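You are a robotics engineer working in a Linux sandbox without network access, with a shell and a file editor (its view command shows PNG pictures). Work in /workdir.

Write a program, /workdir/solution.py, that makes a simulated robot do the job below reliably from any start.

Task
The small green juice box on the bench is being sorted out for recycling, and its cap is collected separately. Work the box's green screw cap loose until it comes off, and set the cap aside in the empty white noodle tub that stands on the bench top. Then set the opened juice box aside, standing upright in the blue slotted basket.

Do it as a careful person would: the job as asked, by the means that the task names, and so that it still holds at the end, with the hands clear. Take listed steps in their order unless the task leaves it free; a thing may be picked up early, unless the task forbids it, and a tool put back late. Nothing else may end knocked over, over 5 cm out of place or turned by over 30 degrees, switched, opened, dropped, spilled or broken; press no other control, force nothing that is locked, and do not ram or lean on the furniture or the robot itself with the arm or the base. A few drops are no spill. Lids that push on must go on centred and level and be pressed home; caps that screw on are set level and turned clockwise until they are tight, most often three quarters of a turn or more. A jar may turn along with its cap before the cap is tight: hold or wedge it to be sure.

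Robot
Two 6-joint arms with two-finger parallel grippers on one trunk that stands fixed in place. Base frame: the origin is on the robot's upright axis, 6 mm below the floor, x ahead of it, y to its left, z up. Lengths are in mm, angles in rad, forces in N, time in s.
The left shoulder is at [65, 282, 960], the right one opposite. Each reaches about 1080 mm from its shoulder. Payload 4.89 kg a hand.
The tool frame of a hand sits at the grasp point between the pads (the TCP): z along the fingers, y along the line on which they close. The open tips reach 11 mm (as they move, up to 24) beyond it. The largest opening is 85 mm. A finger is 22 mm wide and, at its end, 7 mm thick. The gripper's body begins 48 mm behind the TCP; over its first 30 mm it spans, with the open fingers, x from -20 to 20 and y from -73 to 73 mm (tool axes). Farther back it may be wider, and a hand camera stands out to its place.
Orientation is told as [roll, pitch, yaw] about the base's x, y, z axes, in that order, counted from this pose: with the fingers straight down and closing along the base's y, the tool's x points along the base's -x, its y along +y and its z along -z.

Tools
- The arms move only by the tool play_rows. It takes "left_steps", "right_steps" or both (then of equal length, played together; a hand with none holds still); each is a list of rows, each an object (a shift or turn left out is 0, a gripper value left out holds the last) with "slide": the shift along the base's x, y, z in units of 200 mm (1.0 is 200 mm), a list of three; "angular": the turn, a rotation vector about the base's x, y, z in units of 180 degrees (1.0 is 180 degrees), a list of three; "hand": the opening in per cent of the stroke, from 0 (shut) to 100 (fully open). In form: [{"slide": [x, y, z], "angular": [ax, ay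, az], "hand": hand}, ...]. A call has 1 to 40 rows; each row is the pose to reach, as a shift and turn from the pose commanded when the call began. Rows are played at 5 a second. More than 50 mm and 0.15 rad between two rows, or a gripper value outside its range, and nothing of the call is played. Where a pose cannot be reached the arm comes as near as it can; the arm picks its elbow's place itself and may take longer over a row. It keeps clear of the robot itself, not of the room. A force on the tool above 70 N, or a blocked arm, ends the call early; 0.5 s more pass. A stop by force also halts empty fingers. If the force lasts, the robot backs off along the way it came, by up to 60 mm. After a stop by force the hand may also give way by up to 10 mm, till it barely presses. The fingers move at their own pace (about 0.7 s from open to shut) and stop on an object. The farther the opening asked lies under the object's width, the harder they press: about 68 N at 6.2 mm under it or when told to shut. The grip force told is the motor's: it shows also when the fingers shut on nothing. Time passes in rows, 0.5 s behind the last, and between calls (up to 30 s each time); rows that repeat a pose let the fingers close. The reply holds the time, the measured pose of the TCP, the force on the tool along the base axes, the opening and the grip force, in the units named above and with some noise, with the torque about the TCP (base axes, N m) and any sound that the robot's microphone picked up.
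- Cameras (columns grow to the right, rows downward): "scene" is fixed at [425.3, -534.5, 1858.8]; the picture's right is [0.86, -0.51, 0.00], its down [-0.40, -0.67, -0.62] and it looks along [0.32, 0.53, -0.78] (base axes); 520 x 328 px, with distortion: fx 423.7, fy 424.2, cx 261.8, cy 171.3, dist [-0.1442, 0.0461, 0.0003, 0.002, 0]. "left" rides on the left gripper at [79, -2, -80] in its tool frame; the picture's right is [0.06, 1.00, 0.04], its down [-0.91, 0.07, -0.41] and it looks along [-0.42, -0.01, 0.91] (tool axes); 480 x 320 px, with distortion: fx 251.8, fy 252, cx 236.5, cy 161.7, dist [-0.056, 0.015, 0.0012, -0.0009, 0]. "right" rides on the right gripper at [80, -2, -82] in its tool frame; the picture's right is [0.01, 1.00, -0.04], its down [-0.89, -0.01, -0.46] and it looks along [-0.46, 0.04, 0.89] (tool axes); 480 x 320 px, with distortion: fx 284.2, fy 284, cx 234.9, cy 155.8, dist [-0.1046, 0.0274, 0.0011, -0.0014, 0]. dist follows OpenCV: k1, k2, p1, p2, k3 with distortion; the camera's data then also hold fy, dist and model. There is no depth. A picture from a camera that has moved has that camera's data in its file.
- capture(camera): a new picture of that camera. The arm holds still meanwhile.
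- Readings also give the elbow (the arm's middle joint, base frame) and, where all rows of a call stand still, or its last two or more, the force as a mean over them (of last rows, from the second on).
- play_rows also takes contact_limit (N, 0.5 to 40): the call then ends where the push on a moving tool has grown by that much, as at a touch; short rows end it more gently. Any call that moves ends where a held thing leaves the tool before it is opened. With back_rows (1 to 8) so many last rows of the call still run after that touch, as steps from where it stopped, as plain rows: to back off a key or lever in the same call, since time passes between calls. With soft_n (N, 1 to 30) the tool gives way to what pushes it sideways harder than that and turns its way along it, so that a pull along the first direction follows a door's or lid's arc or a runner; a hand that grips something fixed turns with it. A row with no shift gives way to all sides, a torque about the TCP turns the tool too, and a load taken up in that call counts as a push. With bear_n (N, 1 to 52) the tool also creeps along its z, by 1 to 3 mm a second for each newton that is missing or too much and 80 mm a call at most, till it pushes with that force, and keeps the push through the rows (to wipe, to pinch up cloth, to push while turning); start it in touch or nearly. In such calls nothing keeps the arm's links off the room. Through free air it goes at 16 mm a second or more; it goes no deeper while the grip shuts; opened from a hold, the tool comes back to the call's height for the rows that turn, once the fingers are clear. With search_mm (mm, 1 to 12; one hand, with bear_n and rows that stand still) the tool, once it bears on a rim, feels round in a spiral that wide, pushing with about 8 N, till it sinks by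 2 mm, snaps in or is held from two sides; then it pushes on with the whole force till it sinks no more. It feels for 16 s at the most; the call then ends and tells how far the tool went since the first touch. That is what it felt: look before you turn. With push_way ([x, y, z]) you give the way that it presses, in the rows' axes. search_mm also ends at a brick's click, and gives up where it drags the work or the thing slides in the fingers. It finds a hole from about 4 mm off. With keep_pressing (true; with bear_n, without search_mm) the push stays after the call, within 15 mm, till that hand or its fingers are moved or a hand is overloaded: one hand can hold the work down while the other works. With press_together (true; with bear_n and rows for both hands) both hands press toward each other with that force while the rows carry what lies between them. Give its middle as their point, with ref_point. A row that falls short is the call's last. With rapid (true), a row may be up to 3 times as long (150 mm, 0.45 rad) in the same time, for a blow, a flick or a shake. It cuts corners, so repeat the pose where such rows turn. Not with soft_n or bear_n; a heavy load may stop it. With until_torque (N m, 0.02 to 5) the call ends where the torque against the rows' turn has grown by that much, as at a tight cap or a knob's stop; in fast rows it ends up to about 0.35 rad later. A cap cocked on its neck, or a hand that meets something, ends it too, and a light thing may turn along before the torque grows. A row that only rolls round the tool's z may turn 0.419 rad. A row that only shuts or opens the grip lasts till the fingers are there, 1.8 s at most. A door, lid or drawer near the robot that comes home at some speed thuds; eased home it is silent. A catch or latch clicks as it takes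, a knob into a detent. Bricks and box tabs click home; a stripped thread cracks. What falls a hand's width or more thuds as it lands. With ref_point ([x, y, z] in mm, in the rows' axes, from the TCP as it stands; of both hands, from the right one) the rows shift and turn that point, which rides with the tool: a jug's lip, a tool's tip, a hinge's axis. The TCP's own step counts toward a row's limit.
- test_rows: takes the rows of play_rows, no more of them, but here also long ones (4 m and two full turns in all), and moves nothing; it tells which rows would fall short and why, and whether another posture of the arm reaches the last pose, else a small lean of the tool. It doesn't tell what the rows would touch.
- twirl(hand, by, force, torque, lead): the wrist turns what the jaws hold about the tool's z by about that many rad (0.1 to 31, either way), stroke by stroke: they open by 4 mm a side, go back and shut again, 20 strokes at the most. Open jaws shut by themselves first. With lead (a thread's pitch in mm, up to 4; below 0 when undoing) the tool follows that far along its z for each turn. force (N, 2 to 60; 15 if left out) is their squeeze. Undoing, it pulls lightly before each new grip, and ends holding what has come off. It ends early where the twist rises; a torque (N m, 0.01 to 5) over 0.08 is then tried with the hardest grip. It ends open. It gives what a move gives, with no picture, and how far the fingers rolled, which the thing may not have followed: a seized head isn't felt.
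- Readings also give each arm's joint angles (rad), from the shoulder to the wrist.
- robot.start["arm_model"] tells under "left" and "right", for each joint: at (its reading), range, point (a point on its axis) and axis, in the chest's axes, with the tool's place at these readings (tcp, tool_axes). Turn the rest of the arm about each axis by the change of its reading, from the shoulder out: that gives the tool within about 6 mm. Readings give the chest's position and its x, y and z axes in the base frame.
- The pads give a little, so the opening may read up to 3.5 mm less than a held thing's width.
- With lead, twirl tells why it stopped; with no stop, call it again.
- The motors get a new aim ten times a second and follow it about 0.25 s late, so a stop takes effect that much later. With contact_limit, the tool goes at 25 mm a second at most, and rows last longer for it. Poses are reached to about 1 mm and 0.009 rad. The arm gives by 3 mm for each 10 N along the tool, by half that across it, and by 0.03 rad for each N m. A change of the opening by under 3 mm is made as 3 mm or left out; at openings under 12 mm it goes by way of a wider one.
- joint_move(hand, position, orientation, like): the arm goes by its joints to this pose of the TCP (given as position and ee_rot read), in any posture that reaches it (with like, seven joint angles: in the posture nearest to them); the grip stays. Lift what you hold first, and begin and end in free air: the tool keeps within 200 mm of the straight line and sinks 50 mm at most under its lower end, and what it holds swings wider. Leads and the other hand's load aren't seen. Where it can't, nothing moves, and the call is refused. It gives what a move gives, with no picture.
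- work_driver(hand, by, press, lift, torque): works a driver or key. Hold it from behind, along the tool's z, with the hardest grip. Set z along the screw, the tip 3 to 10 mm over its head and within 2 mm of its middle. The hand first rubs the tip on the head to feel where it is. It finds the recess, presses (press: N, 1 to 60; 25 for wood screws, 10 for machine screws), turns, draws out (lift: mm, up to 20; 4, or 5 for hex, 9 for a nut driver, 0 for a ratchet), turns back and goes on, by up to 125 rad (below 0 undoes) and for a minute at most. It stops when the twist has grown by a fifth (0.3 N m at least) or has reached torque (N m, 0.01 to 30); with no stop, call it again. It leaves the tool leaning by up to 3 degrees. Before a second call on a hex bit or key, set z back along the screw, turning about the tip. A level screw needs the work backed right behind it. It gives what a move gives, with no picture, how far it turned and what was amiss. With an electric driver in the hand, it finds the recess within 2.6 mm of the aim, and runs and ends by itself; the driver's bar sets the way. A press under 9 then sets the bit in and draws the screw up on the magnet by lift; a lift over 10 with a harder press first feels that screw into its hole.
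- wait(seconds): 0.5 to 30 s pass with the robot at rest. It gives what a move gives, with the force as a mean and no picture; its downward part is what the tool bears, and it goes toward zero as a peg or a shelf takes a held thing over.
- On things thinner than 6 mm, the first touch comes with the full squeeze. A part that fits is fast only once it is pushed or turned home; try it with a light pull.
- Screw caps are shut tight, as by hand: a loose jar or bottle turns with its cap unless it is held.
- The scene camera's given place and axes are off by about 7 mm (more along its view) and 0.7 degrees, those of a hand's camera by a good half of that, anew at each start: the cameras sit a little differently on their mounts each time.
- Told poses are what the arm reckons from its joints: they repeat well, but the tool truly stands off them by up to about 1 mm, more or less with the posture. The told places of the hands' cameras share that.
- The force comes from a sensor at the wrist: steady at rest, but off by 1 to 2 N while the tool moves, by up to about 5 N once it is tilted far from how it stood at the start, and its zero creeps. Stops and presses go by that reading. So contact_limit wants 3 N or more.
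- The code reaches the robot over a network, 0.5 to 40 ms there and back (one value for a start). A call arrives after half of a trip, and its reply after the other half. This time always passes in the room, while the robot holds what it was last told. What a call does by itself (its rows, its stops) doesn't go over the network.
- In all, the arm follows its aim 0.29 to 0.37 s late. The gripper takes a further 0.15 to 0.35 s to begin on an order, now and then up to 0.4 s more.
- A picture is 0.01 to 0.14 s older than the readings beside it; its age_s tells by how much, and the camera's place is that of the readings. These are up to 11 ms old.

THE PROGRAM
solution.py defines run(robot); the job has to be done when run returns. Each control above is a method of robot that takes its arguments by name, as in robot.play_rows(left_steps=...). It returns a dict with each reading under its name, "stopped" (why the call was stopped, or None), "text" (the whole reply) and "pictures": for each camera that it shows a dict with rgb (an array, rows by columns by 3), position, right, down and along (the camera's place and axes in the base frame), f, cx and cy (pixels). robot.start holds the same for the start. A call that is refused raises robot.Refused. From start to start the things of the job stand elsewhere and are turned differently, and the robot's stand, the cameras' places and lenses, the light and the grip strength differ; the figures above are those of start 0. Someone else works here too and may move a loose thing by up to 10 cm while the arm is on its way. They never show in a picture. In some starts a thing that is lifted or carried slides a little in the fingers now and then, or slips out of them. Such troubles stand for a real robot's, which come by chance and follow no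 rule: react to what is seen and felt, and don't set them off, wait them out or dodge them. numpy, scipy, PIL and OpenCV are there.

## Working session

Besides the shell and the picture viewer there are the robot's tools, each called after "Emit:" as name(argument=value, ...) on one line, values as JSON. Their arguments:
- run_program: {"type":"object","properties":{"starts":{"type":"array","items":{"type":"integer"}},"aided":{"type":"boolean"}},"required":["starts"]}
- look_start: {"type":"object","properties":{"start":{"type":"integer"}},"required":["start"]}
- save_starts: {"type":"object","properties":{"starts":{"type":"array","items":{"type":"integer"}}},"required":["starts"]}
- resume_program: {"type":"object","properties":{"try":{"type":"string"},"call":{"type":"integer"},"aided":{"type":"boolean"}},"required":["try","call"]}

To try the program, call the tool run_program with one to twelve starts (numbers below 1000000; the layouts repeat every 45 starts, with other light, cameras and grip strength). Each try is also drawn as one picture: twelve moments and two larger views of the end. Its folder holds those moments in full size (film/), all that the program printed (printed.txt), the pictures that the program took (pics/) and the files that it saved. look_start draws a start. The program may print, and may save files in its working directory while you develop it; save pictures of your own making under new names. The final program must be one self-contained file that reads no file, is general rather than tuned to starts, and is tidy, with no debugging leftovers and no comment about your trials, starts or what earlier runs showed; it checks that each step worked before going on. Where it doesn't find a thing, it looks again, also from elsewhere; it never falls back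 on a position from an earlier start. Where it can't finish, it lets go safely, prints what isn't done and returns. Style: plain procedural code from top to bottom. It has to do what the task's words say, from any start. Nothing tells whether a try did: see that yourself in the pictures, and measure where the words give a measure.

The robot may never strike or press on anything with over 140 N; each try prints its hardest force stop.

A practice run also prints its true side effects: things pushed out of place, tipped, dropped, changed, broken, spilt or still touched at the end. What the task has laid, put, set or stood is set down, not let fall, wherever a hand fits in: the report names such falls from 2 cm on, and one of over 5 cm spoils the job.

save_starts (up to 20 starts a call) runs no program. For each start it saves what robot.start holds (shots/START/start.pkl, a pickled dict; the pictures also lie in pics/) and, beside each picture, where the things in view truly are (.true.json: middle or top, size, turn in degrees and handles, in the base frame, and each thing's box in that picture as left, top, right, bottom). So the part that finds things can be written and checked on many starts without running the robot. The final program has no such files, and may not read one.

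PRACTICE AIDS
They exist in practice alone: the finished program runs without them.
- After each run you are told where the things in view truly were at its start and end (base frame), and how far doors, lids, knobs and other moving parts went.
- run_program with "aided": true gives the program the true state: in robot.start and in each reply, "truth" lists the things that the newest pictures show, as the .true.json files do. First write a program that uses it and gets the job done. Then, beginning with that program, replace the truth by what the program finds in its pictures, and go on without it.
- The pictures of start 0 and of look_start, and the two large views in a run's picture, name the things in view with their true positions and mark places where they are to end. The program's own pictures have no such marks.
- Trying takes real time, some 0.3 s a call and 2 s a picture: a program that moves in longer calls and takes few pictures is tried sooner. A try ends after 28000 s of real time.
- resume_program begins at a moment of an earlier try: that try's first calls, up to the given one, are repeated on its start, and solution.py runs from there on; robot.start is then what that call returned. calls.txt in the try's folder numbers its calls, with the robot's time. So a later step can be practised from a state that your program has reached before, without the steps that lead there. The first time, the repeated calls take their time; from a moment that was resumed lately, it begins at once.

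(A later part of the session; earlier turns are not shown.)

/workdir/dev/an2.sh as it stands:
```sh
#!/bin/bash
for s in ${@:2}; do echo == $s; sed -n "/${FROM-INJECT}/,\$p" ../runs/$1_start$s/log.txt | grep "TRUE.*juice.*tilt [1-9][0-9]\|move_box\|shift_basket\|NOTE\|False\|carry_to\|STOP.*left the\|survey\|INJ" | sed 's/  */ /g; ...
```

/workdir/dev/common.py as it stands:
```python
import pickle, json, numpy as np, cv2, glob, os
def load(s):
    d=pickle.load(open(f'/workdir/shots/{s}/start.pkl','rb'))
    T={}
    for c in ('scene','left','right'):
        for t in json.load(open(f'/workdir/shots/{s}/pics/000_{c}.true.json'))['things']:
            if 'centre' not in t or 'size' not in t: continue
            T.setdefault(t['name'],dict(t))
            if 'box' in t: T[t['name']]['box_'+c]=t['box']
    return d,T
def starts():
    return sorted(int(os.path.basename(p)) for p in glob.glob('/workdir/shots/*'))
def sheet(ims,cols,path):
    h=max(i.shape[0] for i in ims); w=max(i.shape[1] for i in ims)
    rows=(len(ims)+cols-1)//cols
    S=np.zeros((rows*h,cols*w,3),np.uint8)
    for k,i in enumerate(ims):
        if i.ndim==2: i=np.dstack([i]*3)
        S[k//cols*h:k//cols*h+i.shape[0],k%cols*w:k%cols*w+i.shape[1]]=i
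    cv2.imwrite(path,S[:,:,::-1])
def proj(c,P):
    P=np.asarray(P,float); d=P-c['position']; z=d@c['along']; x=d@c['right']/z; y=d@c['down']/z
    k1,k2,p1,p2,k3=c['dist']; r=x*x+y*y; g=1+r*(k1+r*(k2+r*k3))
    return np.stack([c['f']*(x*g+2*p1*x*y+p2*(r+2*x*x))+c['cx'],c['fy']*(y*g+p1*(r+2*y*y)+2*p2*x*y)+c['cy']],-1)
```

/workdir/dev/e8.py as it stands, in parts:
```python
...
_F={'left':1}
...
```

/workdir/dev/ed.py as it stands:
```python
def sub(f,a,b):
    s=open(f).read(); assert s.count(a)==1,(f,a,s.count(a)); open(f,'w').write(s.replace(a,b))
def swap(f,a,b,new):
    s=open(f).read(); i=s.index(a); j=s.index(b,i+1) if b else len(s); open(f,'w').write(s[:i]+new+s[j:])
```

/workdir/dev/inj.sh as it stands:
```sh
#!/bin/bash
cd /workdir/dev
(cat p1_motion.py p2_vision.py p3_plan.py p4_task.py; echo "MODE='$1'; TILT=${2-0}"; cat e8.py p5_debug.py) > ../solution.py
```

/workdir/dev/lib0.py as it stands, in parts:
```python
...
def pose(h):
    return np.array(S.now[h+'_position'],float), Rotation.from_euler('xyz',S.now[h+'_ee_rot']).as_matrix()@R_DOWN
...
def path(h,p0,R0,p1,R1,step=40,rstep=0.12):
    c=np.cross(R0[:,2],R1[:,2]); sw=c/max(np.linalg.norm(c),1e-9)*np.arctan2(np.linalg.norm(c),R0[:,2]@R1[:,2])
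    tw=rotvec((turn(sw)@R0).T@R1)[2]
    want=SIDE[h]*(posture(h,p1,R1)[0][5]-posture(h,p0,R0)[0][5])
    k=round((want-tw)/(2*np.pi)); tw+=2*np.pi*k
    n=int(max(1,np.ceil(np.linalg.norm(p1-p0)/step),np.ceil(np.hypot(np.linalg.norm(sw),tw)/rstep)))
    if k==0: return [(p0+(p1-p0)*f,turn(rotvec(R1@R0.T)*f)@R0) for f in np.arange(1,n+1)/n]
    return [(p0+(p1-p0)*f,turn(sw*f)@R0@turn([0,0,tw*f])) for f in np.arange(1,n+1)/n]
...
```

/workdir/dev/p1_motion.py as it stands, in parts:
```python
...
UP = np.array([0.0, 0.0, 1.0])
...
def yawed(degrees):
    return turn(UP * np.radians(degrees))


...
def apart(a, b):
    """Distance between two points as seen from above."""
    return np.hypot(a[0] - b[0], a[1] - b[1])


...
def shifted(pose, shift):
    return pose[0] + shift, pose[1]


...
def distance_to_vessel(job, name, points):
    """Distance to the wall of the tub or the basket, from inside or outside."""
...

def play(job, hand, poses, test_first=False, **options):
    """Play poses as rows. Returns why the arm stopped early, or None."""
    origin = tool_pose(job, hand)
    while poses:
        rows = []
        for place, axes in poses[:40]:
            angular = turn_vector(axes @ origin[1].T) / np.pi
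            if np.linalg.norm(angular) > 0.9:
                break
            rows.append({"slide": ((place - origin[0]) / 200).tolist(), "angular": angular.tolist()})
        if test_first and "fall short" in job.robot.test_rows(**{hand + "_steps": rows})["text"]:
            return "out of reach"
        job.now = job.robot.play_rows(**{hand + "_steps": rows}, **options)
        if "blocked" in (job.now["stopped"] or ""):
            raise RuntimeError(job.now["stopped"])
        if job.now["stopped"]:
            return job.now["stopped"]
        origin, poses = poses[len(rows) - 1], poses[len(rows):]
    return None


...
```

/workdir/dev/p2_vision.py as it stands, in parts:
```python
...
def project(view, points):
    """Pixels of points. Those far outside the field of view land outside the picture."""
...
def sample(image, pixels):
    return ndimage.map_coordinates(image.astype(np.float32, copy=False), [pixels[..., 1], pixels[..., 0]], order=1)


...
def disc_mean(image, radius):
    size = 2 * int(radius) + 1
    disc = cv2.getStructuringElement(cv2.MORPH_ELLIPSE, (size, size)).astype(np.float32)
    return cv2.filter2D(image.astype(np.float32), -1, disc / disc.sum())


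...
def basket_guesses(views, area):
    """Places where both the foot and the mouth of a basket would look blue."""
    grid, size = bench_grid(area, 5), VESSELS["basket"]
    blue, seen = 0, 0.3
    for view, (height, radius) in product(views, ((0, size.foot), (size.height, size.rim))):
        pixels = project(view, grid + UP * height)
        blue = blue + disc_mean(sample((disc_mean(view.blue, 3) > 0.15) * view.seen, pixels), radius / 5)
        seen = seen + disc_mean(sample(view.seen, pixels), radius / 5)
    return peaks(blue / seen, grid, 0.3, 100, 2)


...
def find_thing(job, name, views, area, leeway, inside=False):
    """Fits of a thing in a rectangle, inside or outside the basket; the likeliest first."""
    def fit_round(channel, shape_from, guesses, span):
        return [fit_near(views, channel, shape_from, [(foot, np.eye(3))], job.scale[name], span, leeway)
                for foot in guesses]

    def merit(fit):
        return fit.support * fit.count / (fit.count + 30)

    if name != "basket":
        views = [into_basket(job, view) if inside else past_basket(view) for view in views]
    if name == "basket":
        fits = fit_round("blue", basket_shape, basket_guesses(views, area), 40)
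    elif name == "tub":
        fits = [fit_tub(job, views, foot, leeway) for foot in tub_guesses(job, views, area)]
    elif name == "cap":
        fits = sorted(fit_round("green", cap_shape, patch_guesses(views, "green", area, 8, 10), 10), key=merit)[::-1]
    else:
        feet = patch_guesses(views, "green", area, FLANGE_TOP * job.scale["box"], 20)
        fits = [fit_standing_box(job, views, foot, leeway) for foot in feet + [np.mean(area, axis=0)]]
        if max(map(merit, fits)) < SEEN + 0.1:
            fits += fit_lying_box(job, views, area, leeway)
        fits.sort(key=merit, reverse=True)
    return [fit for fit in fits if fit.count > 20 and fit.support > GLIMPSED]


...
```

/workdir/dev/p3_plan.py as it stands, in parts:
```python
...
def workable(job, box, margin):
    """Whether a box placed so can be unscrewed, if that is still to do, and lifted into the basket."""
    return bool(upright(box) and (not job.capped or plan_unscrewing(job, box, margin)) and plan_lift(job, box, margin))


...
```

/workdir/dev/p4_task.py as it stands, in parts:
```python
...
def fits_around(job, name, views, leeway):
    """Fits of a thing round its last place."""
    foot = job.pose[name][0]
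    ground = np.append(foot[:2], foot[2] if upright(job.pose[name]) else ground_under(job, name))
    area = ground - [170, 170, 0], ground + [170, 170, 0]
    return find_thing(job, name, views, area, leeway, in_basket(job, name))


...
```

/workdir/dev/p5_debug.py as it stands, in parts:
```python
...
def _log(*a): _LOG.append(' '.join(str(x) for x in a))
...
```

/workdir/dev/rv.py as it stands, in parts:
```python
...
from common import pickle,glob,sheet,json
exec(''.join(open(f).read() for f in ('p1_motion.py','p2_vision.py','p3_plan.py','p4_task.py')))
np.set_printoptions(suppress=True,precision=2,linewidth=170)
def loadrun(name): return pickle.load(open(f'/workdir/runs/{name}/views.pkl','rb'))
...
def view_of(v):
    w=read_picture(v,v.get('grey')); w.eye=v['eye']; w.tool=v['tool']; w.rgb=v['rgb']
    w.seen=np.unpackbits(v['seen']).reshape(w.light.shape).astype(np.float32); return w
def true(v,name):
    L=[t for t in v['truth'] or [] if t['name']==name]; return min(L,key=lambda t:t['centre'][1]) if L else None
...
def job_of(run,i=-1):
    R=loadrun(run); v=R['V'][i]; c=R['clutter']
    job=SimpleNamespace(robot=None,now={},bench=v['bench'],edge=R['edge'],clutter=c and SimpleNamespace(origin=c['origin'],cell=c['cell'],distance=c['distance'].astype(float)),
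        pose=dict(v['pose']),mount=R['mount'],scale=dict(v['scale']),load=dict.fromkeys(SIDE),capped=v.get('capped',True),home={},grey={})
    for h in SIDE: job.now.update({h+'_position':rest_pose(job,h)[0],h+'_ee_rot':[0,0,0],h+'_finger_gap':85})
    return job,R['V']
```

View /workdir/view/b.png

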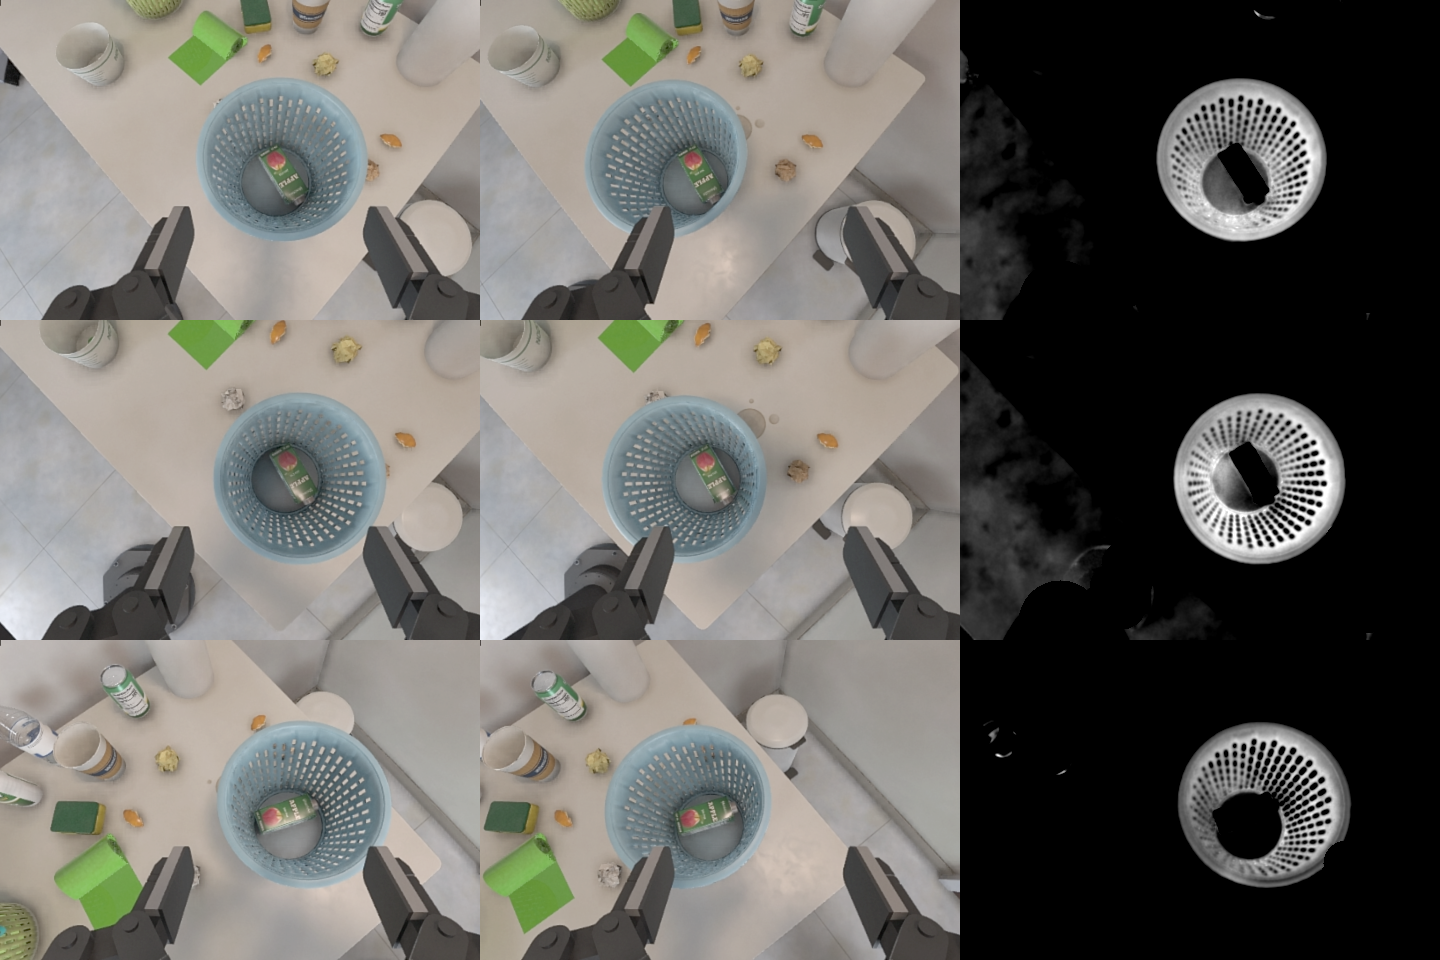

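```bash
cd /workdir/dev && cat > e10.py <<'EOF'
from ed import *
f='p2_vision.py'
sub(f,'''        pixels = project(view, grid + UP * height)
        blue = blue + disc_mean(sample((disc_mean(view.blue, 3) > 0.15) * view.seen, pixels), radius / 5)
''','''        pixels, body = project(view, grid + UP * height), ndimage.binary_fill_holes(disc_mean(view.blue, 3) > 0.15)
        blue = blue + disc_mean(sample(body * view.seen, pixels), radius / 5)
''')
sub(f,'basket_guesses(views, area), 40)','basket_guesses(views, area) + [np.mean(area, axis=0)], 40)')
f='p1_motion.py'
sub(f,'''def play(job, hand, poses, test_first=False, **options):''','''def in_reach(job, hand, rows):
    try:
        return "fall short" not in job.robot.test_rows(**{hand + "_steps": rows})["text"]
    except job.robot.Refused:
        return False


def play(job, hand, poses, test_first=False, **options):''')
sub(f,'''if test_first and "fall short" in job.robot.test_rows(**{hand + "_steps": rows})["text"]:''','if test_first and not in_reach(job, hand, rows):')
EOF
python e10.py; cat > t6.py <<'EOF'
from rv import *
import re,os
from multiprocessing import Pool
def one(run):
    out=[]
    try: R=loadrun(run)
    except Exception: return out
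    for l in open(f'/workdir/runs/{run}/log.txt'):
        m=re.search(r'find_thing.* basket\[([v0-9,]+)\]',l)
        if not m: continue
        ids=[int(x[1:]) for x in m[1].split(',')]
        job,V=job_of(run,ids[-1]); vs=[view_of(V[i]) for i in ids]
        ts=[true(V[i],'waste basket') for i in ids]; ts=[t for t in ts if t and t['centre'][1]<200]
        if not ts or (ts[-1].get('tilt') or 0)>5: continue
        t=ts[-1]['centre']
        if len(ids)>2: fits=find_thing(job,'basket',vs,((600,-380,job.bench),(1200,760,job.bench)),(20,20,15,0,.015))
        else:
            rng=np.random.default_rng(ids[0]); job.pose['basket']=shifted(job.pose['basket'],OFF*yawed(rng.uniform(0,360))[:,0])
            fits=fits_around(job,'basket',vs,(20,20,5*(len(ids)>1),0,.012*(len(ids)>1)))
        out.append((run,len(ids),ids[0],apart(fits[0].pose[0],t) if fits else 999,fits[0].support if fits else 0))
    return out
OFF=float(sys.argv[1])
runs=[os.path.basename(d) for d in sorted(glob.glob('/workdir/runs/02[3-7]*'))]
with Pool(8) as p: res=sum(p.map(one,runs),[])
for n in (1,2,6):
    e=np.array([r[3:] for r in res if r[1]==n]); print(n,len(e),np.percentile(e[:,0],[50,95,100]),np.percentile(e[:,1],[0,5,50]))
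print([r for r in res if r[3]>6])
EOF
nproc; time python t6.py 0; python t6.py 100
```

```text
2
1 25 [1.37 2.25 3.39] [0.78 0.86 0.97]
2 124 [1.61 2.81 3.78] [0.87 0.93 0.98]
6 39 [1.43 2.88 3.4 ] [0.61 0.62 0.72]
[]
1 25 [  1.76 999.   999.  ] [0.   0.   0.96]
2 124 [1.61 2.81 3.78] [0.87 0.93 0.98]
6 39 [1.43 2.88 3.4 ] [0.61 0.62 0.72]
[('024_start8', 1, 37, 999, 0), ('025_start28', 1, 50, 999, 0), ('025_start32', 1, 35, 999, 0), ('025_start7', 1, 50, 999, 0), ('026_start1', 1, 37, 999, 0), ('026_start8', 1, 38, 999, 0)]
real	0m25.860s
user	0m47.025s
sys	0m2.462s
```

```bash
cd /workdir/dev && grep -A2 "still_there.*False" ../runs/0[12]*/log.txt | grep -v "^--" | sed 's/..\/runs\///; s/\/log.txt//; s/  */ /g' | cut -c1-170 | head -70
```

```text
010_start2: 53s #32 still_there box left -> False
010_start2- TRUE v12 juice box [746.0, -22.0, 813.0] z[754.0, 872.0] yaw -131.0 tilt 0
010_start2- TRUE v12 lid [746.0, -22.0, 870.0] z[865.0, 876.0] yaw -131.0 tilt 0
010_start2: 163s #76 still_there box right -> False
010_start2- TRUE v21 juice box [914.0, -208.0, 817.0] z[758.0, 876.0] yaw -162.0 tilt 0
010_start2- 163s #77 find_thing -> None box[v21] all []
010_start4: 192s #113 still_there box left -> False
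010_start4- TRUE v30 juice box [822.0, 174.0, 819.0] z[760.0, 878.0] yaw 49.0 tilt 0
010_start4- TRUE v30 lid [822.0, 174.0, 876.0] z[871.0, 882.0] yaw 49.0 tilt 0
011_start0: 173s #87 still_there basket right arr -> False
011_start0- TRUE v23 juice box [780.0, 63.0, 785.0] z[765.0, 805.0] yaw 3.0 tilt 90
011_start0- 173s #88 find_thing -> fit<[ 940.4 -153.2 766.8] az0 ln0 x0> s0.996 sup0.62 n46 basket[v23] all [(0.62, 46), (0.16, 17)]
011_start3: 145s #71 still_there basket right arr -> False
011_start3- TRUE v20 juice box [706.0, 193.0, 817.0] z[758.0, 876.0] yaw -118.0 tilt 0
011_start3- 145s #72 find_thing -> None basket[v20] all []
011_start5: 98s #43 still_there tub left [[ 0. 0. 19. 15.]] -> False
011_start5- TRUE v13 juice box [854.0, 81.0, 812.0] z[753.0, 871.0] yaw 86.0 tilt 0
011_start5- TRUE v13 lid [800.0, 511.0, 901.0] z[895.0, 907.0] yaw 102.0 tilt 0
017_start0: 240s #126 still_there box left -> False
017_start0- 240s #127 find_thing -> None box[v35] all [(0.44, 213), (0.34, 154), (0.34, 138), (0.24, 155)]
017_start0- 240s #127 locate box (right,left) -> True
017_start0: 266s #136 still_there box left -> False
017_start0- 266s #137 find_thing -> None box[v38] all [(0.43, 214), (0.33, 137), (0.32, 154), (0.28, 74)]
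017_start0- 266s #137 locate box (right,left) -> True
017_start0: 293s #146 still_there box left -> False
017_start0- 293s #147 find_thing -> None box[v41] all [(0.49, 213), (0.33, 137), (0.26, 75), (0.24, 112)]
017_start0- 293s #147 locate box (right,left) -> True
017_start0: 320s #156 still_there box left -> False
017_start0- 320s #157 find_thing -> None box[v44] all [(0.43, 214), (0.32, 139), (0.27, 75), (0.24, 113)]
017_start0- 320s #157 locate box (right,left) -> True
017_start0: 346s #166 still_there box left -> False
017_start0- 346s #167 find_thing -> None box[v47] all [(0.4, 213), (0.34, 154), (0.31, 137), (0.25, 154)]
017_start0- 346s #167 locate box (right,left) -> True
017_start0: 373s #176 still_there box left -> False
017_start0- 373s #177 find_thing -> None box[v50] all [(0.41, 214), (0.34, 138), (0.26, 72), (0.23, 114)]
017_start0- 373s #177 locate box (right,left) -> True
017_start0: 400s #186 still_there box left -> False
017_start0- 400s #187 find_thing -> None box[v53] all [(0.4, 214), (0.33, 139), (0.23, 115), (0.23, 71)]
017_start0-400s #187 travel left <[ 540. 380. 1105.7] az0 ln0 x180> -> True | at [ 539.7 379.7 1105.9] gap 85.2 sq 0.0 F [0.3, -1.5, -0.3]
017_start19: 279s #132 still_there box left -> False
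017_start19- 279s #133 find_thing -> None box[v34] all [(0.53, 205), (0.35, 34), (0.32, 97), (0.3, 59)]
017_start19- 279s #133 locate box (right,left) -> True
017_start19: 302s #140 still_there box left -> False
017_start19- 302s #141 find_thing -> None box[v37] all [(0.5, 205), (0.31, 34), (0.29, 92), (0.26, 104)]
017_start19- 302s #141 locate box (right,left) -> True
017_start19: 325s #148 still_there box left -> False
017_start19- 325s #149 find_thing -> None box[v40] all [(0.51, 206), (0.33, 97), (0.31, 33), (0.26, 62)]
017_start19- 325s #149 locate box (right,left) -> True
017_start19: 348s #156 still_there box left -> False
017_start19- 348s #157 find_thing -> None box[v43] all [(0.5, 206), (0.41, 33), (0.32, 95), (0.24, 106)]
017_start19- 348s #157 locate box (right,left) -> True
017_start19: 370s #164 still_there box left -> False
017_start19- 370s #165 find_thing -> None box[v46] all [(0.48, 206), (0.31, 92), (0.31, 65), (0.3, 35)]
017_start19- 370s #165 locate box (right,left) -> True
017_start19: 393s #172 still_there box left -> False
017_start19- 393s #173 find_thing -> None box[v49] all [(0.54, 205), (0.47, 21), (0.31, 56), (0.3, 92)]
017_start19-393s #173 travel left <[ 540. 380. 1098.7] az0 ln0 x180> -> True | at [ 540.2 379.8 1098.1] gap 85.3 sq 0.0 F [0.3, -0.5, 0.1]
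020_start13: 135s #81 still_there box right -> False
020_start13- TRUE v24 lid [1328.0, 147.0, 965.0] z[959.0, 972.0] yaw 16.0 tilt 0
020_start13- 135s #82 find_thing -> fit<[1219.9 25.4 776.8] az144 ln90 x-36> s0.995 sup0.57 n61 box[v24] all [(0.57, 61), (0.57, 34), (0.45, 81), (0.42, 80)]
020_start13: 177s #104 still_there box right -> False
020_start13- TRUE v34 lid [1328.0, 147.0, 965.0] z[959.0, 972.0] yaw 16.0 tilt 0
020_start13- 177s #105 find_thing -> fit<[1119.6 94.7 754. ] az0 ln0 x-50> s0.994 sup0.46 n86 box[v34] all [(0.66, 32), (0.49, 62), (0.46, 86), (0.44, 47)]
020_start13: 192s #110 still_there box right -> False
020_start13- TRUE v37 lid [1328.0, 147.0, 965.0] z[959.0, 972.0] yaw 16.0 tilt 0
020_start13- 192s #111 find_thing -> fit<[1219.7 31.3 777.3] az153 ln90 x-27> s0.993 sup0.59 n62 box[v37] all [(0.59, 62), (0.53, 63), (0.51, 79), (0.5, 79)]
020_start13: 234s #133 still_there box right -> False
020_start13- TRUE v47 lid [1328.0, 147.0, 965.0] z[959.0, 972.0] yaw 16.0 tilt 0
020_start13- 234s #134 find_thing -> fit<[1217.3 27.8 777.5] az148 ln90 x-32> s0.994 sup0.57 n62 box[v47] all [(0.57, 62), (0.54, 43), (0.53, 78), (0.5, 82)]
020_start13: 276s #156 still_there box right -> False
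```

```bash
cd /workdir/dev && cat > t7.py <<'EOF'
import glob,re,numpy as np
# true moves of a thing that no grasp, contact or drop since the last sighting explains
for f in sorted(glob.glob('/workdir/runs/0*/log.txt')):
    last={}; 
    for l in open(f):
        if re.search(r'close_on|let_go|STOP|INJECT|twirl|sag |carry_to|lay_cap',l): last.pop('juice box',None)
        if re.search(r'close_on \w+ 12|INJECT|held thing left|sag |let_go \w+ 36',l): last.pop('waste basket',None)
        m=re.search(r'TRUE v(\d+) (juice box|noodle tub|waste basket) \[(.*?)\]',l)
        if m:
            p=np.array(eval(m[3]))
            if m[2] in last and np.linalg.norm(p-last[m[2]])>9: print(f.split('/')[-2],'v'+m[1],m[2],last[m[2]],p)
            last[m[2]]=p
EOF
python t7.py | tail -40; python rv.py 027_start2:32,33,34,35
```

```text
025_start15 v7 noodle tub [1123.  747.  801.] [839. 394. 795.]
025_start15 v39 juice box [ 841.   26. 1046.] [ 907. -157. 1057.]
025_start28 v33 juice box [769.  54. 779.] [760. 119. 779.]
025_start28 v34 juice box [760. 119. 779.] [758. 140. 779.]
025_start28 v50 juice box [ 832.   33. 1058.] [ 925. -163. 1052.]
025_start3 v68 juice box [ 813.   78. 1057.] [ 925.  -68. 1061.]
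025_start32 v35 juice box [ 818.   30. 1053.] [ 927. -133. 1056.]
025_start5 v93 juice box [ 842.   61. 1054.] [ 922.  -67. 1057.]
025_start7 v40 juice box [796.  50. 783.] [729.  70. 783.]
025_start7 v50 juice box [ 798.   77. 1061.] [ 770. -158. 1064.]
026_start1 v37 juice box [ 801.   25. 1065.] [ 888. -140. 1067.]
026_start10 v46 juice box [718.  98. 775.] [733. 164. 776.]
026_start10 v47 juice box [733. 164. 776.] [740. 192. 775.]
026_start10 v82 juice box [ 776.  112. 1057.] [ 884.  -48. 1060.]
026_start18 v6 noodle tub [765. 599. 806.] [943. 922. 813.]
026_start18 v7 noodle tub [943. 922. 813.] [765. 599. 806.]
026_start18 v7 noodle tub [765. 599. 806.] [943. 922. 813.]
026_start18 v8 noodle tub [943. 922. 813.] [765. 599. 806.]
026_start18 v15 noodle tub [765. 599. 806.] [943. 922. 813.]
026_start18 v16 noodle tub [943. 922. 813.] [765. 599. 806.]
026_start18 v16 noodle tub [765. 599. 806.] [943. 922. 813.]
026_start18 v17 noodle tub [943. 922. 813.] [765. 599. 806.]
026_start8 v38 juice box [ 774.   67. 1070.] [ 900. -125. 1071.]
026_start9 v58 juice box [ 810.   54. 1071.] [ 888. -127. 1066.]
027_start18 v6 noodle tub [765. 599. 806.] [943. 922. 813.]
027_start18 v7 noodle tub [943. 922. 813.] [765. 599. 806.]
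027_start18 v7 noodle tub [765. 599. 806.] [943. 922. 813.]
027_start18 v8 noodle tub [943. 922. 813.] [765. 599. 806.]
027_start18 v15 noodle tub [765. 599. 806.] [943. 922. 813.]
027_start18 v16 noodle tub [943. 922. 813.] [766. 599. 806.]
027_start18 v16 noodle tub [766. 599. 806.] [943. 922. 813.]
027_start18 v17 noodle tub [943. 922. 813.] [766. 599. 806.]
027_start2 v34 juice box [791. -24. 773.] [739. -74. 773.]
027_start2 v35 juice box [739. -74. 773.] [728. -87. 773.]
027_start2 v46 juice box [ 827.   18. 1057.] [ 919. -191. 1069.]
027_start24 v43 juice box [ 830.    5. 1065.] [ 941. -172. 1065.]
027_start27 v47 juice box [ 815.   52. 1061.] [ 870. -166. 1063.]
027_start4 v47 waste basket [745. -99. 865.] [ 736. -102.  865.]
027_start4 v56 juice box [ 783.  110. 1053.] [ 765. -104. 1067.]
027_start7 v47 juice box [ 744.   41. 1062.] [ 817. -159. 1065.]
```

View /workdir/view/b.png

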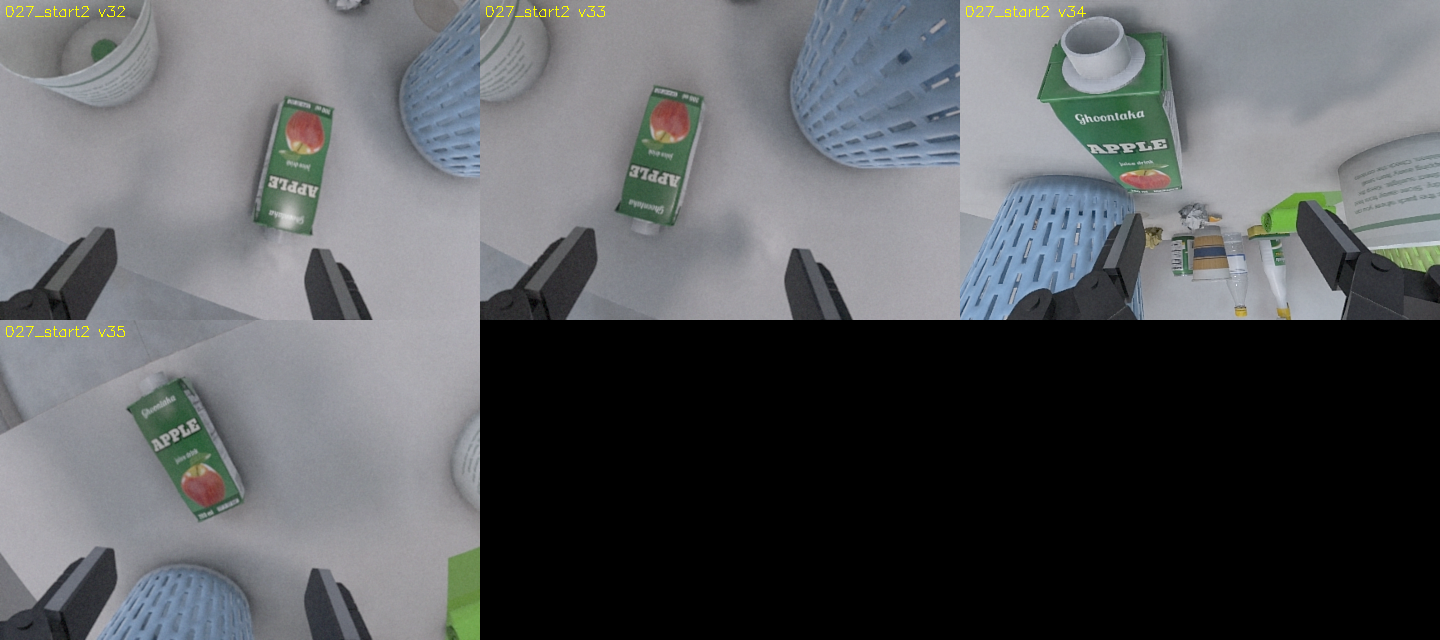

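```bash
cd /workdir/dev && cat >> e8.py <<'EOF'
def _stale(fn,name):
    f=globals()[fn]
    def g(job,*a):
        if MODE=='move' and not _F.get(fn):
            _F[fn]=1; s=_rnd.uniform(50,100)*yawed(_rnd.uniform(*((100,260) if name=='basket' else (0,360))))[:,0]
            old=job.pose[name]; job.pose[name]=shifted(old,s)
            if name=='box':
                for _ in range(40):
                    if workable(job,job.pose[name],10) and distance_to_vessel(job,'tub',job.pose[name][0]+UP*60)>40: break
                    s=_rnd.uniform(50,100)*yawed(_rnd.uniform(0,360))[:,0]; job.pose[name]=shifted(old,s)
                else: job.pose[name]=old
            _log('INJECT stale',name,s)
        return f(job,*a)
    g.__name__=fn; globals()[fn]=g
if MODE=='move':
    _stale('lay_cap','tub'); _stale('lower_into_basket','basket'); _stale('unscrew_cap','box')
EOF
./inj.sh move
```

```text
(no output)
```

Emit:
run_program(starts=[1,7,11,21,22,29], aided=true)

```text
start 1: the program ran to its end; ended at 197 s after 135 calls; force stops 0; side effects: none; picture: runs/031_start1/film.png
truly, at the start (base frame, mm): juice box middle [771.0, 48.0, 822.0], turned 123.0 degrees; noodle tub middle [781.0, 409.0, 806.0], turned -36.0 degrees; blue waste basket top [912.0, -129.0, 767.0], turned -1.0 degrees; lid middle [771.0, 48.0, 879.0], turned 123.0 degrees; waste basket middle [912.0, -129.0, 869.0], turned -1.0 degrees
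truly, at the end (base frame, mm): juice box middle [933.0, -136.0, 826.0], turned 164.0 degrees; noodle tub middle [781.0, 409.0, 806.0], turned -36.0 degrees; blue waste basket top [912.0, -129.0, 767.0], turned -1.0 degrees; lid middle [782.0, 408.0, 773.0], turned 144.0 degrees

start 7: the program ran to its end; ended at 227 s after 159 calls; force stops 0; side effects: none; picture: runs/031_start7/film.png
truly, at the start (base frame, mm): juice box middle [828.0, 143.0, 818.0], turned -106.0 degrees; noodle tub middle [719.0, 298.0, 802.0], turned 124.0 degrees; blue waste basket top [883.0, -109.0, 763.0], turned -4.0 degrees; lid middle [828.0, 143.0, 875.0], turned -106.0 degrees; waste basket middle [883.0, -109.0, 864.0], turned -4.0 degrees
truly, at the end (base frame, mm): juice box middle [905.0, -114.0, 822.0], turned -104.0 degrees; noodle tub middle [719.0, 298.0, 802.0], turned 124.0 degrees; blue waste basket top [883.0, -109.0, 763.0], turned -4.0 degrees; lid middle [719.0, 298.0, 769.0], turned -94.0 degrees

start 11: the program ran to its end; ended at 233 s after 158 calls; force stops 0; side effects: none; picture: runs/031_start11/film.png
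truly, at the start (base frame, mm): juice box middle [867.0, 292.0, 813.0], turned 179.0 degrees; noodle tub middle [711.0, 282.0, 797.0], turned 97.0 degrees; blue waste basket top [864.0, -128.0, 758.0], turned 16.0 degrees; waste basket middle [864.0, -128.0, 860.0], turned 16.0 degrees; lid middle [867.0, 292.0, 870.0], turned 179.0 degrees
truly, at the end (base frame, mm): juice box middle [884.0, -118.0, 817.0], turned -156.0 degrees; noodle tub middle [710.0, 285.0, 797.0], turned 96.0 degrees; lid middle [710.0, 287.0, 764.0], turned -57.0 degrees

start 21: the program ran to its end; ended at 224 s after 159 calls; force stops 0; side effects: none; picture: runs/031_start21/film.png
truly, at the start (base frame, mm): juice box middle [825.0, 249.0, 826.0], turned -101.0 degrees; noodle tub middle [760.0, 539.0, 810.0], turned 77.0 degrees; lid middle [825.0, 249.0, 883.0], turned -101.0 degrees; waste basket middle [891.0, -32.0, 872.0], turned -4.0 degrees; green basket's bag middle [998.0, 585.0, 906.0]; green basket's bag drawstring middle [1005.0, 590.0, 908.0]; waste basket middle [998.0, 584.0, 872.0], turned 3.0 degrees; orange peel middle [998.0, 584.0, 848.0], turned 73.0 degrees
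truly, at the end (base frame, mm): juice box middle [913.0, -31.0, 830.0], turned -87.0 degrees; noodle tub middle [760.0, 539.0, 810.0], turned 77.0 degrees; lid middle [760.0, 539.0, 777.0], turned -57.0 degrees

start 22: the program ran to its end; ended at 222 s after 154 calls; force stops 0; side effects: none; picture: runs/031_start22/film.png
truly, at the start (base frame, mm): juice box middle [715.0, 242.0, 826.0], turned 40.0 degrees; noodle tub middle [703.0, 533.0, 810.0], turned -144.0 degrees; blue waste basket top [930.0, -6.0, 771.0], turned 21.0 degrees; lid middle [715.0, 242.0, 883.0], turned 40.0 degrees; waste basket middle [930.0, -6.0, 872.0], turned 21.0 degrees; green basket's bag middle [1008.0, 587.0, 906.0]; green basket's bag drawstring middle [1014.0, 592.0, 908.0]; waste basket middle [1008.0, 585.0, 872.0], turned 5.0 degrees; orange peel middle [1008.0, 586.0, 847.0], turned 75.0 degrees
truly, at the end (base frame, mm): juice box middle [949.0, 6.0, 830.0], turned 31.0 degrees; noodle tub middle [703.0, 533.0, 810.0], turned -144.0 degrees; lid middle [701.0, 532.0, 776.0], turned 84.0 degrees

start 29: the program ran to its end; ended at 246 s after 163 calls; force stops 0; side effects: none; picture: runs/031_start29/film.png
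truly, at the start (base frame, mm): juice box middle [790.0, -93.0, 826.0], turned 82.0 degrees; noodle tub middle [823.0, 425.0, 809.0], turned -88.0 degrees; blue waste basket top [927.0, -146.0, 770.0], turned -1.0 degrees; lid middle [790.0, -93.0, 883.0], turned 82.0 degrees; waste basket middle [927.0, -146.0, 872.0], turned -1.0 degrees
truly, at the end (base frame, mm): juice box middle [949.0, -138.0, 830.0], turned 22.0 degrees; noodle tub middle [823.0, 425.0, 809.0], turned -88.0 degrees; blue waste basket top [927.0, -146.0, 770.0], turned -1.0 degrees; lid middle [825.0, 424.0, 776.0], turned 105.0 degrees
```

```bash
cd /workdir/dev && grep -h "INJECT\|still_there.*False\|survey\|STOP" ../runs/031*/log.txt | grep -v "come off" | sed 's/  */ /g' | cut -c1-90 | paste -sd'|' | fold -w 3000; sed -n '/INJECT stale tub/,/cap_in_tub/p' ../runs/031_start11/log.txt | cut -c1-180; ./inj.sh cap
```

```text
0s #0 survey [basket,tub,box] -> True|INJECT stale box [40.8 31.8 0. ]| 43s #40 still_there box left -> False|INJECT stale tub [-62.5 18.7 0. ]| 106s #69 still_there tub left -> False|INJECT stale basket [-39.5 30.9 0. ]| 167s #118 still_there basket right -> False| STOP #127 play_rows stopped in row 15 (right hand): the force on the tool changed by as m|0s #0 survey [basket,tub,box] -> True| STOP #49 play_rows stopped in row 12 (left hand): the force on the tool changed by as muc|INJECT stale box [-71.7 -4.4 0. ]| 74s #60 still_there box left -> False|INJECT stale tub [ 66.8 -54.6 0. ]| 136s #89 still_there tub left -> False|INJECT stale basket [-68.6 -44.3 0. ]| 203s #143 still_there basket right -> False| STOP #152 play_rows stopped in row 15 (right hand): the force on the tool changed by as m|0s #0 survey [basket,tub,box] -> True| STOP #49 play_rows stopped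 in row 13 (left hand): the force on the tool changed by as muc|INJECT stale box [-41.7 -51.3 0. ]| 72s #60 still_there box left -> False|INJECT stale tub [ 30.4 -61.7 0. ]| 135s #90 still_there tub left -> False|INJECT stale basket [-26.4 -54.2 0. ]| 193s #142 still_there basket right -> False| STOP #151 play_rows stopped in row 18 (right hand): the force on the tool changed by as m|0s #0 survey [basket,tub,box] -> True| STOP #50 play_rows stopped in row 14 (left hand): the force on the tool changed by as muc|INJECT stale box [ 42.9 -62.4 0. ]| 73s #61 still_there box left -> False|INJECT stale tub [-4.4 59.9 0. ]| 138s #90 still_there tub left -> False|INJECT stale basket [-71.3 -10.7 0. ]| 193s #139 still_there basket right -> False| STOP #148 play_rows stopped in row 14 (right hand): the force on the tool changed by as m|0s #0 survey [basket,tub,box] -> True| STOP #51 play_rows stopped in row 11 (right hand): the force on the tool changed by as mu|INJECT stale box [33.9 89.1 0. ]| 82s #66 still_there box left -> False|INJECT stale tub [-52.2 -77.7 0. ]| 148s #96 still_there tub left -> False|INJECT stale basket [-54.4 -36.6 0. ]| 217s #148 still_there basket right -> False| STOP #157 play_rows stopped in row 16 (right hand): the force on the tool changed by as m|0s #0 survey [basket,tub,box] -> True| STOP #49 play_rows stopped in row 12 (left hand): the force on the tool changed by as muc|INJECT stale box [-86.4 7. 0. ]| 75s #60 still_there box left -> False|INJECT stale tub [ 60.2 -24.5 0. ]| 141s #90 still_there tub left -> False|INJECT stale basket [-69.6 56. 0. ]| 196s #142 still_there basket right -> False| STOP #151 play_rows stopped in row 15 (right hand): the force on the tool changed by as m
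INJECT stale tub [ 66.8 -54.6   0. ]
    128s #85 travel right <[ 540.  -380.  1092.8] az0 ln0 x180> -> True | at [ 540.5 -380.3 1092.2] gap 84.8 sq 0.1 F [0.7, -0.6, 0.5]
    132s #87 travel left <[770.4 231.  920.5] az-15 ln6 x-15> -> True | at [770.6 231.4 920.4] gap 26.8 sq 54.8 F [0.0, -0.3, 0.0]
    136s #89 still_there tub left -> False
      TRUE v18 juice box [823.0, 178.0, 813.0] z[754.0, 872.0] yaw -130.0 tilt 0
      TRUE v18 lid [773.0, 231.0, 902.0] z[895.0, 909.0] yaw -59.0 tilt 6
      136s #90 find_thing  -> [fit<[710.2 283.6 752.8] az0 ln0 x0> s1.018 sup0.83 n79] tub[v18] all [(0.83, 79), (0.51, 40), (0.38, 52)]
    136s #90 locate tub (left) -> True
      136s #90 travel left <[700.3 330.7 938.1] az-12 ln15 x-12> -> True | at [699.7 330.1 937.7] gap 26.8 sq 54.4 F [-0.1, -0.3, -0.6]
      TRUE v19 lid [705.0, 329.0, 920.0] z[910.0, 930.0] yaw -57.0 tilt 14
      138s #93 travel left <[683.1 248.5 938.1] az-12 ln15 x-12> -> True | at [683.5 248.5 938.7] gap 26.8 sq 54.7 F [-0.2, 0.3, -0.1]
      TRUE v20 lid [689.0, 248.0, 921.0] z[910.0, 931.0] yaw -57.0 tilt 15
      140s #96 find_thing  -> [fit<[709.8 285.  753.8] az0 ln0 x-0> s0.998 sup0.78 n232] tub[v19,v20] all [(0.78, 232), (0.43, 91), (0.41, 84)]
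  140s #96 lay_cap  -> True
    140s #96 travel left <[709.8 285.  922.3] az0 ln0 x-12> -> True | at [709.6 285.2 922.7] gap 26.8 sq 54.7 F [-0.2, -0.2, 0.2]
    141s #98 still_there tub left -> True
      TRUE v21 lid [710.0, 285.0, 904.0] z[898.0, 909.0] yaw -56.0 tilt 0
      141s #99 find_thing  -> [fit<[709.5 285.6 753.8] az0 ln0 x-0> s0.998 sup0.66 n111] tub[v21] all [(1.0, 5), (0.66, 111), (0.65, 36)]
    141s #99 travel left <[709.6 285.6 877.3] az0 ln0 x-12> -> True | at [709.4 285.2 876.4] gap 26.8 sq 54.8 F [-0.3, -0.2, 0.4]
    148s #102 let_go left 32.8 <[709.6 285.6 922.3] az0 ln0 x-12> -> None | at [709.4 285.7 922.6] gap 85.2 sq 0.0 F [-0.2, 0.1, -0.4]
    153s #105 cap_in_tub  -> True
```

Emit:
run_program(starts=[1,2,7,11,21,22,29,33], aided=true)

```text
start 1: the program ran to its end; ended at 257 s after 178 calls; force stops 0; side effects: none; picture: runs/032_start1/film.png
truly, at the start (base frame, mm): juice box middle [771.0, 48.0, 822.0], turned 123.0 degrees; noodle tub middle [781.0, 409.0, 806.0], turned -36.0 degrees; blue waste basket top [912.0, -129.0, 767.0], turned -1.0 degrees; lid middle [771.0, 48.0, 879.0], turned 123.0 degrees; waste basket middle [912.0, -129.0, 869.0], turned -1.0 degrees
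truly, at the end (base frame, mm): juice box middle [933.0, -135.0, 826.0], turned 163.0 degrees; noodle tub middle [781.0, 409.0, 806.0], turned -36.0 degrees; blue waste basket top [912.0, -129.0, 767.0], turned -1.0 degrees; lid middle [781.0, 409.0, 773.0], turned 83.0 degrees

start 2: the program ran to its end; ended at 223 s after 144 calls; force stops 0; side effects: none; picture: runs/032_start2/film.png
truly, at the start (base frame, mm): juice box middle [747.0, -23.0, 813.0], turned -131.0 degrees; noodle tub middle [860.0, 170.0, 797.0], turned 81.0 degrees; lid middle [747.0, -23.0, 870.0], turned -131.0 degrees; waste basket middle [894.0, -217.0, 859.0], turned 9.0 degrees
truly, at the end (base frame, mm): juice box middle [915.0, -208.0, 817.0], turned -161.0 degrees; noodle tub middle [861.0, 172.0, 797.0], turned 80.0 degrees

start 7: the program ran to its end; ended at 227 s after 155 calls; force stops 0; side effects: none; picture: runs/032_start7/film.png
truly, at the start (base frame, mm): juice box middle [828.0, 143.0, 818.0], turned -106.0 degrees; noodle tub middle [719.0, 298.0, 802.0], turned 124.0 degrees; blue waste basket top [883.0, -109.0, 763.0], turned -4.0 degrees; lid middle [828.0, 143.0, 875.0], turned -106.0 degrees; waste basket middle [883.0, -109.0, 864.0], turned -4.0 degrees
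truly, at the end (base frame, mm): juice box middle [823.0, 151.0, 818.0], turned -81.0 degrees; noodle tub middle [719.0, 298.0, 802.0], turned 124.0 degrees; blue waste basket top [883.0, -109.0, 763.0], turned -4.0 degrees
truly, parts that move: spray bottle trigger turns from 0 (shut) to 20 (open) degrees: -0 at the start, -0 to -0 on the way, -0 at the end
Not done: laying the cap in the tub, standing the box in the basket

start 11: the program ran to its end; ended at 265 s after 174 calls; force stops 0; side effects: none; picture: runs/032_start11/film.png
truly, at the start (base frame, mm): juice box middle [867.0, 292.0, 813.0], turned 179.0 degrees; noodle tub middle [711.0, 282.0, 797.0], turned 97.0 degrees; blue waste basket top [864.0, -128.0, 758.0], turned 16.0 degrees; waste basket middle [864.0, -128.0, 860.0], turned 16.0 degrees; lid middle [867.0, 292.0, 870.0], turned 179.0 degrees
truly, at the end (base frame, mm): juice box middle [884.0, -118.0, 817.0], turned -154.0 degrees; noodle tub middle [711.0, 282.0, 797.0], turned 97.0 degrees; lid middle [712.0, 277.0, 764.0], turned -5.0 degrees

start 21: the program ran to its end; ended at 240 s after 161 calls; force stops 0; side effects: none; picture: runs/032_start21/film.png
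truly, at the start (base frame, mm): juice box middle [825.0, 249.0, 826.0], turned -101.0 degrees; noodle tub middle [760.0, 539.0, 810.0], turned 77.0 degrees; lid middle [825.0, 249.0, 883.0], turned -101.0 degrees; waste basket middle [891.0, -32.0, 872.0], turned -4.0 degrees; green basket's bag middle [998.0, 585.0, 906.0]; green basket's bag drawstring middle [1005.0, 590.0, 908.0]; waste basket middle [998.0, 584.0, 872.0], turned 3.0 degrees; orange peel middle [998.0, 584.0, 848.0], turned 73.0 degrees
truly, at the end (base frame, mm): juice box middle [913.0, -32.0, 830.0], turned -87.0 degrees; noodle tub middle [761.0, 540.0, 810.0], turned 77.0 degrees; lid middle [757.0, 549.0, 777.0], turned 90.0 degrees

start 22: the program ran to its end; ended at 241 s after 156 calls; force stops 0; side effects: none; picture: runs/032_start22/film.png
truly, at the start (base frame, mm): juice box middle [715.0, 242.0, 826.0], turned 40.0 degrees; noodle tub middle [703.0, 533.0, 810.0], turned -144.0 degrees; blue waste basket top [930.0, -6.0, 771.0], turned 21.0 degrees; lid middle [715.0, 242.0, 883.0], turned 40.0 degrees; waste basket middle [930.0, -6.0, 872.0], turned 21.0 degrees; green basket's bag middle [1008.0, 587.0, 906.0]; green basket's bag drawstring middle [1014.0, 592.0, 908.0]; waste basket middle [1008.0, 585.0, 872.0], turned 5.0 degrees; orange peel middle [1008.0, 586.0, 847.0], turned 75.0 degrees
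truly, at the end (base frame, mm): juice box middle [944.0, 2.0, 830.0], turned 30.0 degrees; noodle tub middle [703.0, 533.0, 810.0], turned -144.0 degrees; lid middle [704.0, 540.0, 776.0], turned -173.0 degrees

start 29: the program ran to its end; ended at 264 s after 169 calls; force stops 0; side effects: none; picture: runs/032_start29/film.png
truly, at the start (base frame, mm): juice box middle [790.0, -93.0, 826.0], turned 82.0 degrees; noodle tub middle [823.0, 425.0, 809.0], turned -88.0 degrees; blue waste basket top [927.0, -146.0, 770.0], turned -1.0 degrees; lid middle [790.0, -93.0, 883.0], turned 82.0 degrees; waste basket middle [927.0, -146.0, 872.0], turned -1.0 degrees
truly, at the end (base frame, mm): juice box middle [948.0, -138.0, 830.0], turned 22.0 degrees; noodle tub middle [823.0, 425.0, 809.0], turned -88.0 degrees; lid middle [823.0, 425.0, 776.0], turned 83.0 degrees

start 33: the program ran to its end; ended at 224 s after 163 calls; force stops 0; side effects: none; picture: runs/032_start33/film.png
truly, at the start (base frame, mm): juice box middle [729.0, 216.0, 815.0], turned -55.0 degrees; noodle tub middle [763.0, 429.0, 799.0], turned -46.0 degrees; lid middle [729.0, 216.0, 872.0], turned -55.0 degrees
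truly, at the end (base frame, mm): juice box middle [798.0, 225.0, 815.0], turned -30.0 degrees; noodle tub middle [763.0, 432.0, 799.0], turned -46.0 degrees; lid middle [772.0, 375.0, 770.0], turned 8.0 degrees
Not done: laying the cap in the tub, standing the box in the basket
```

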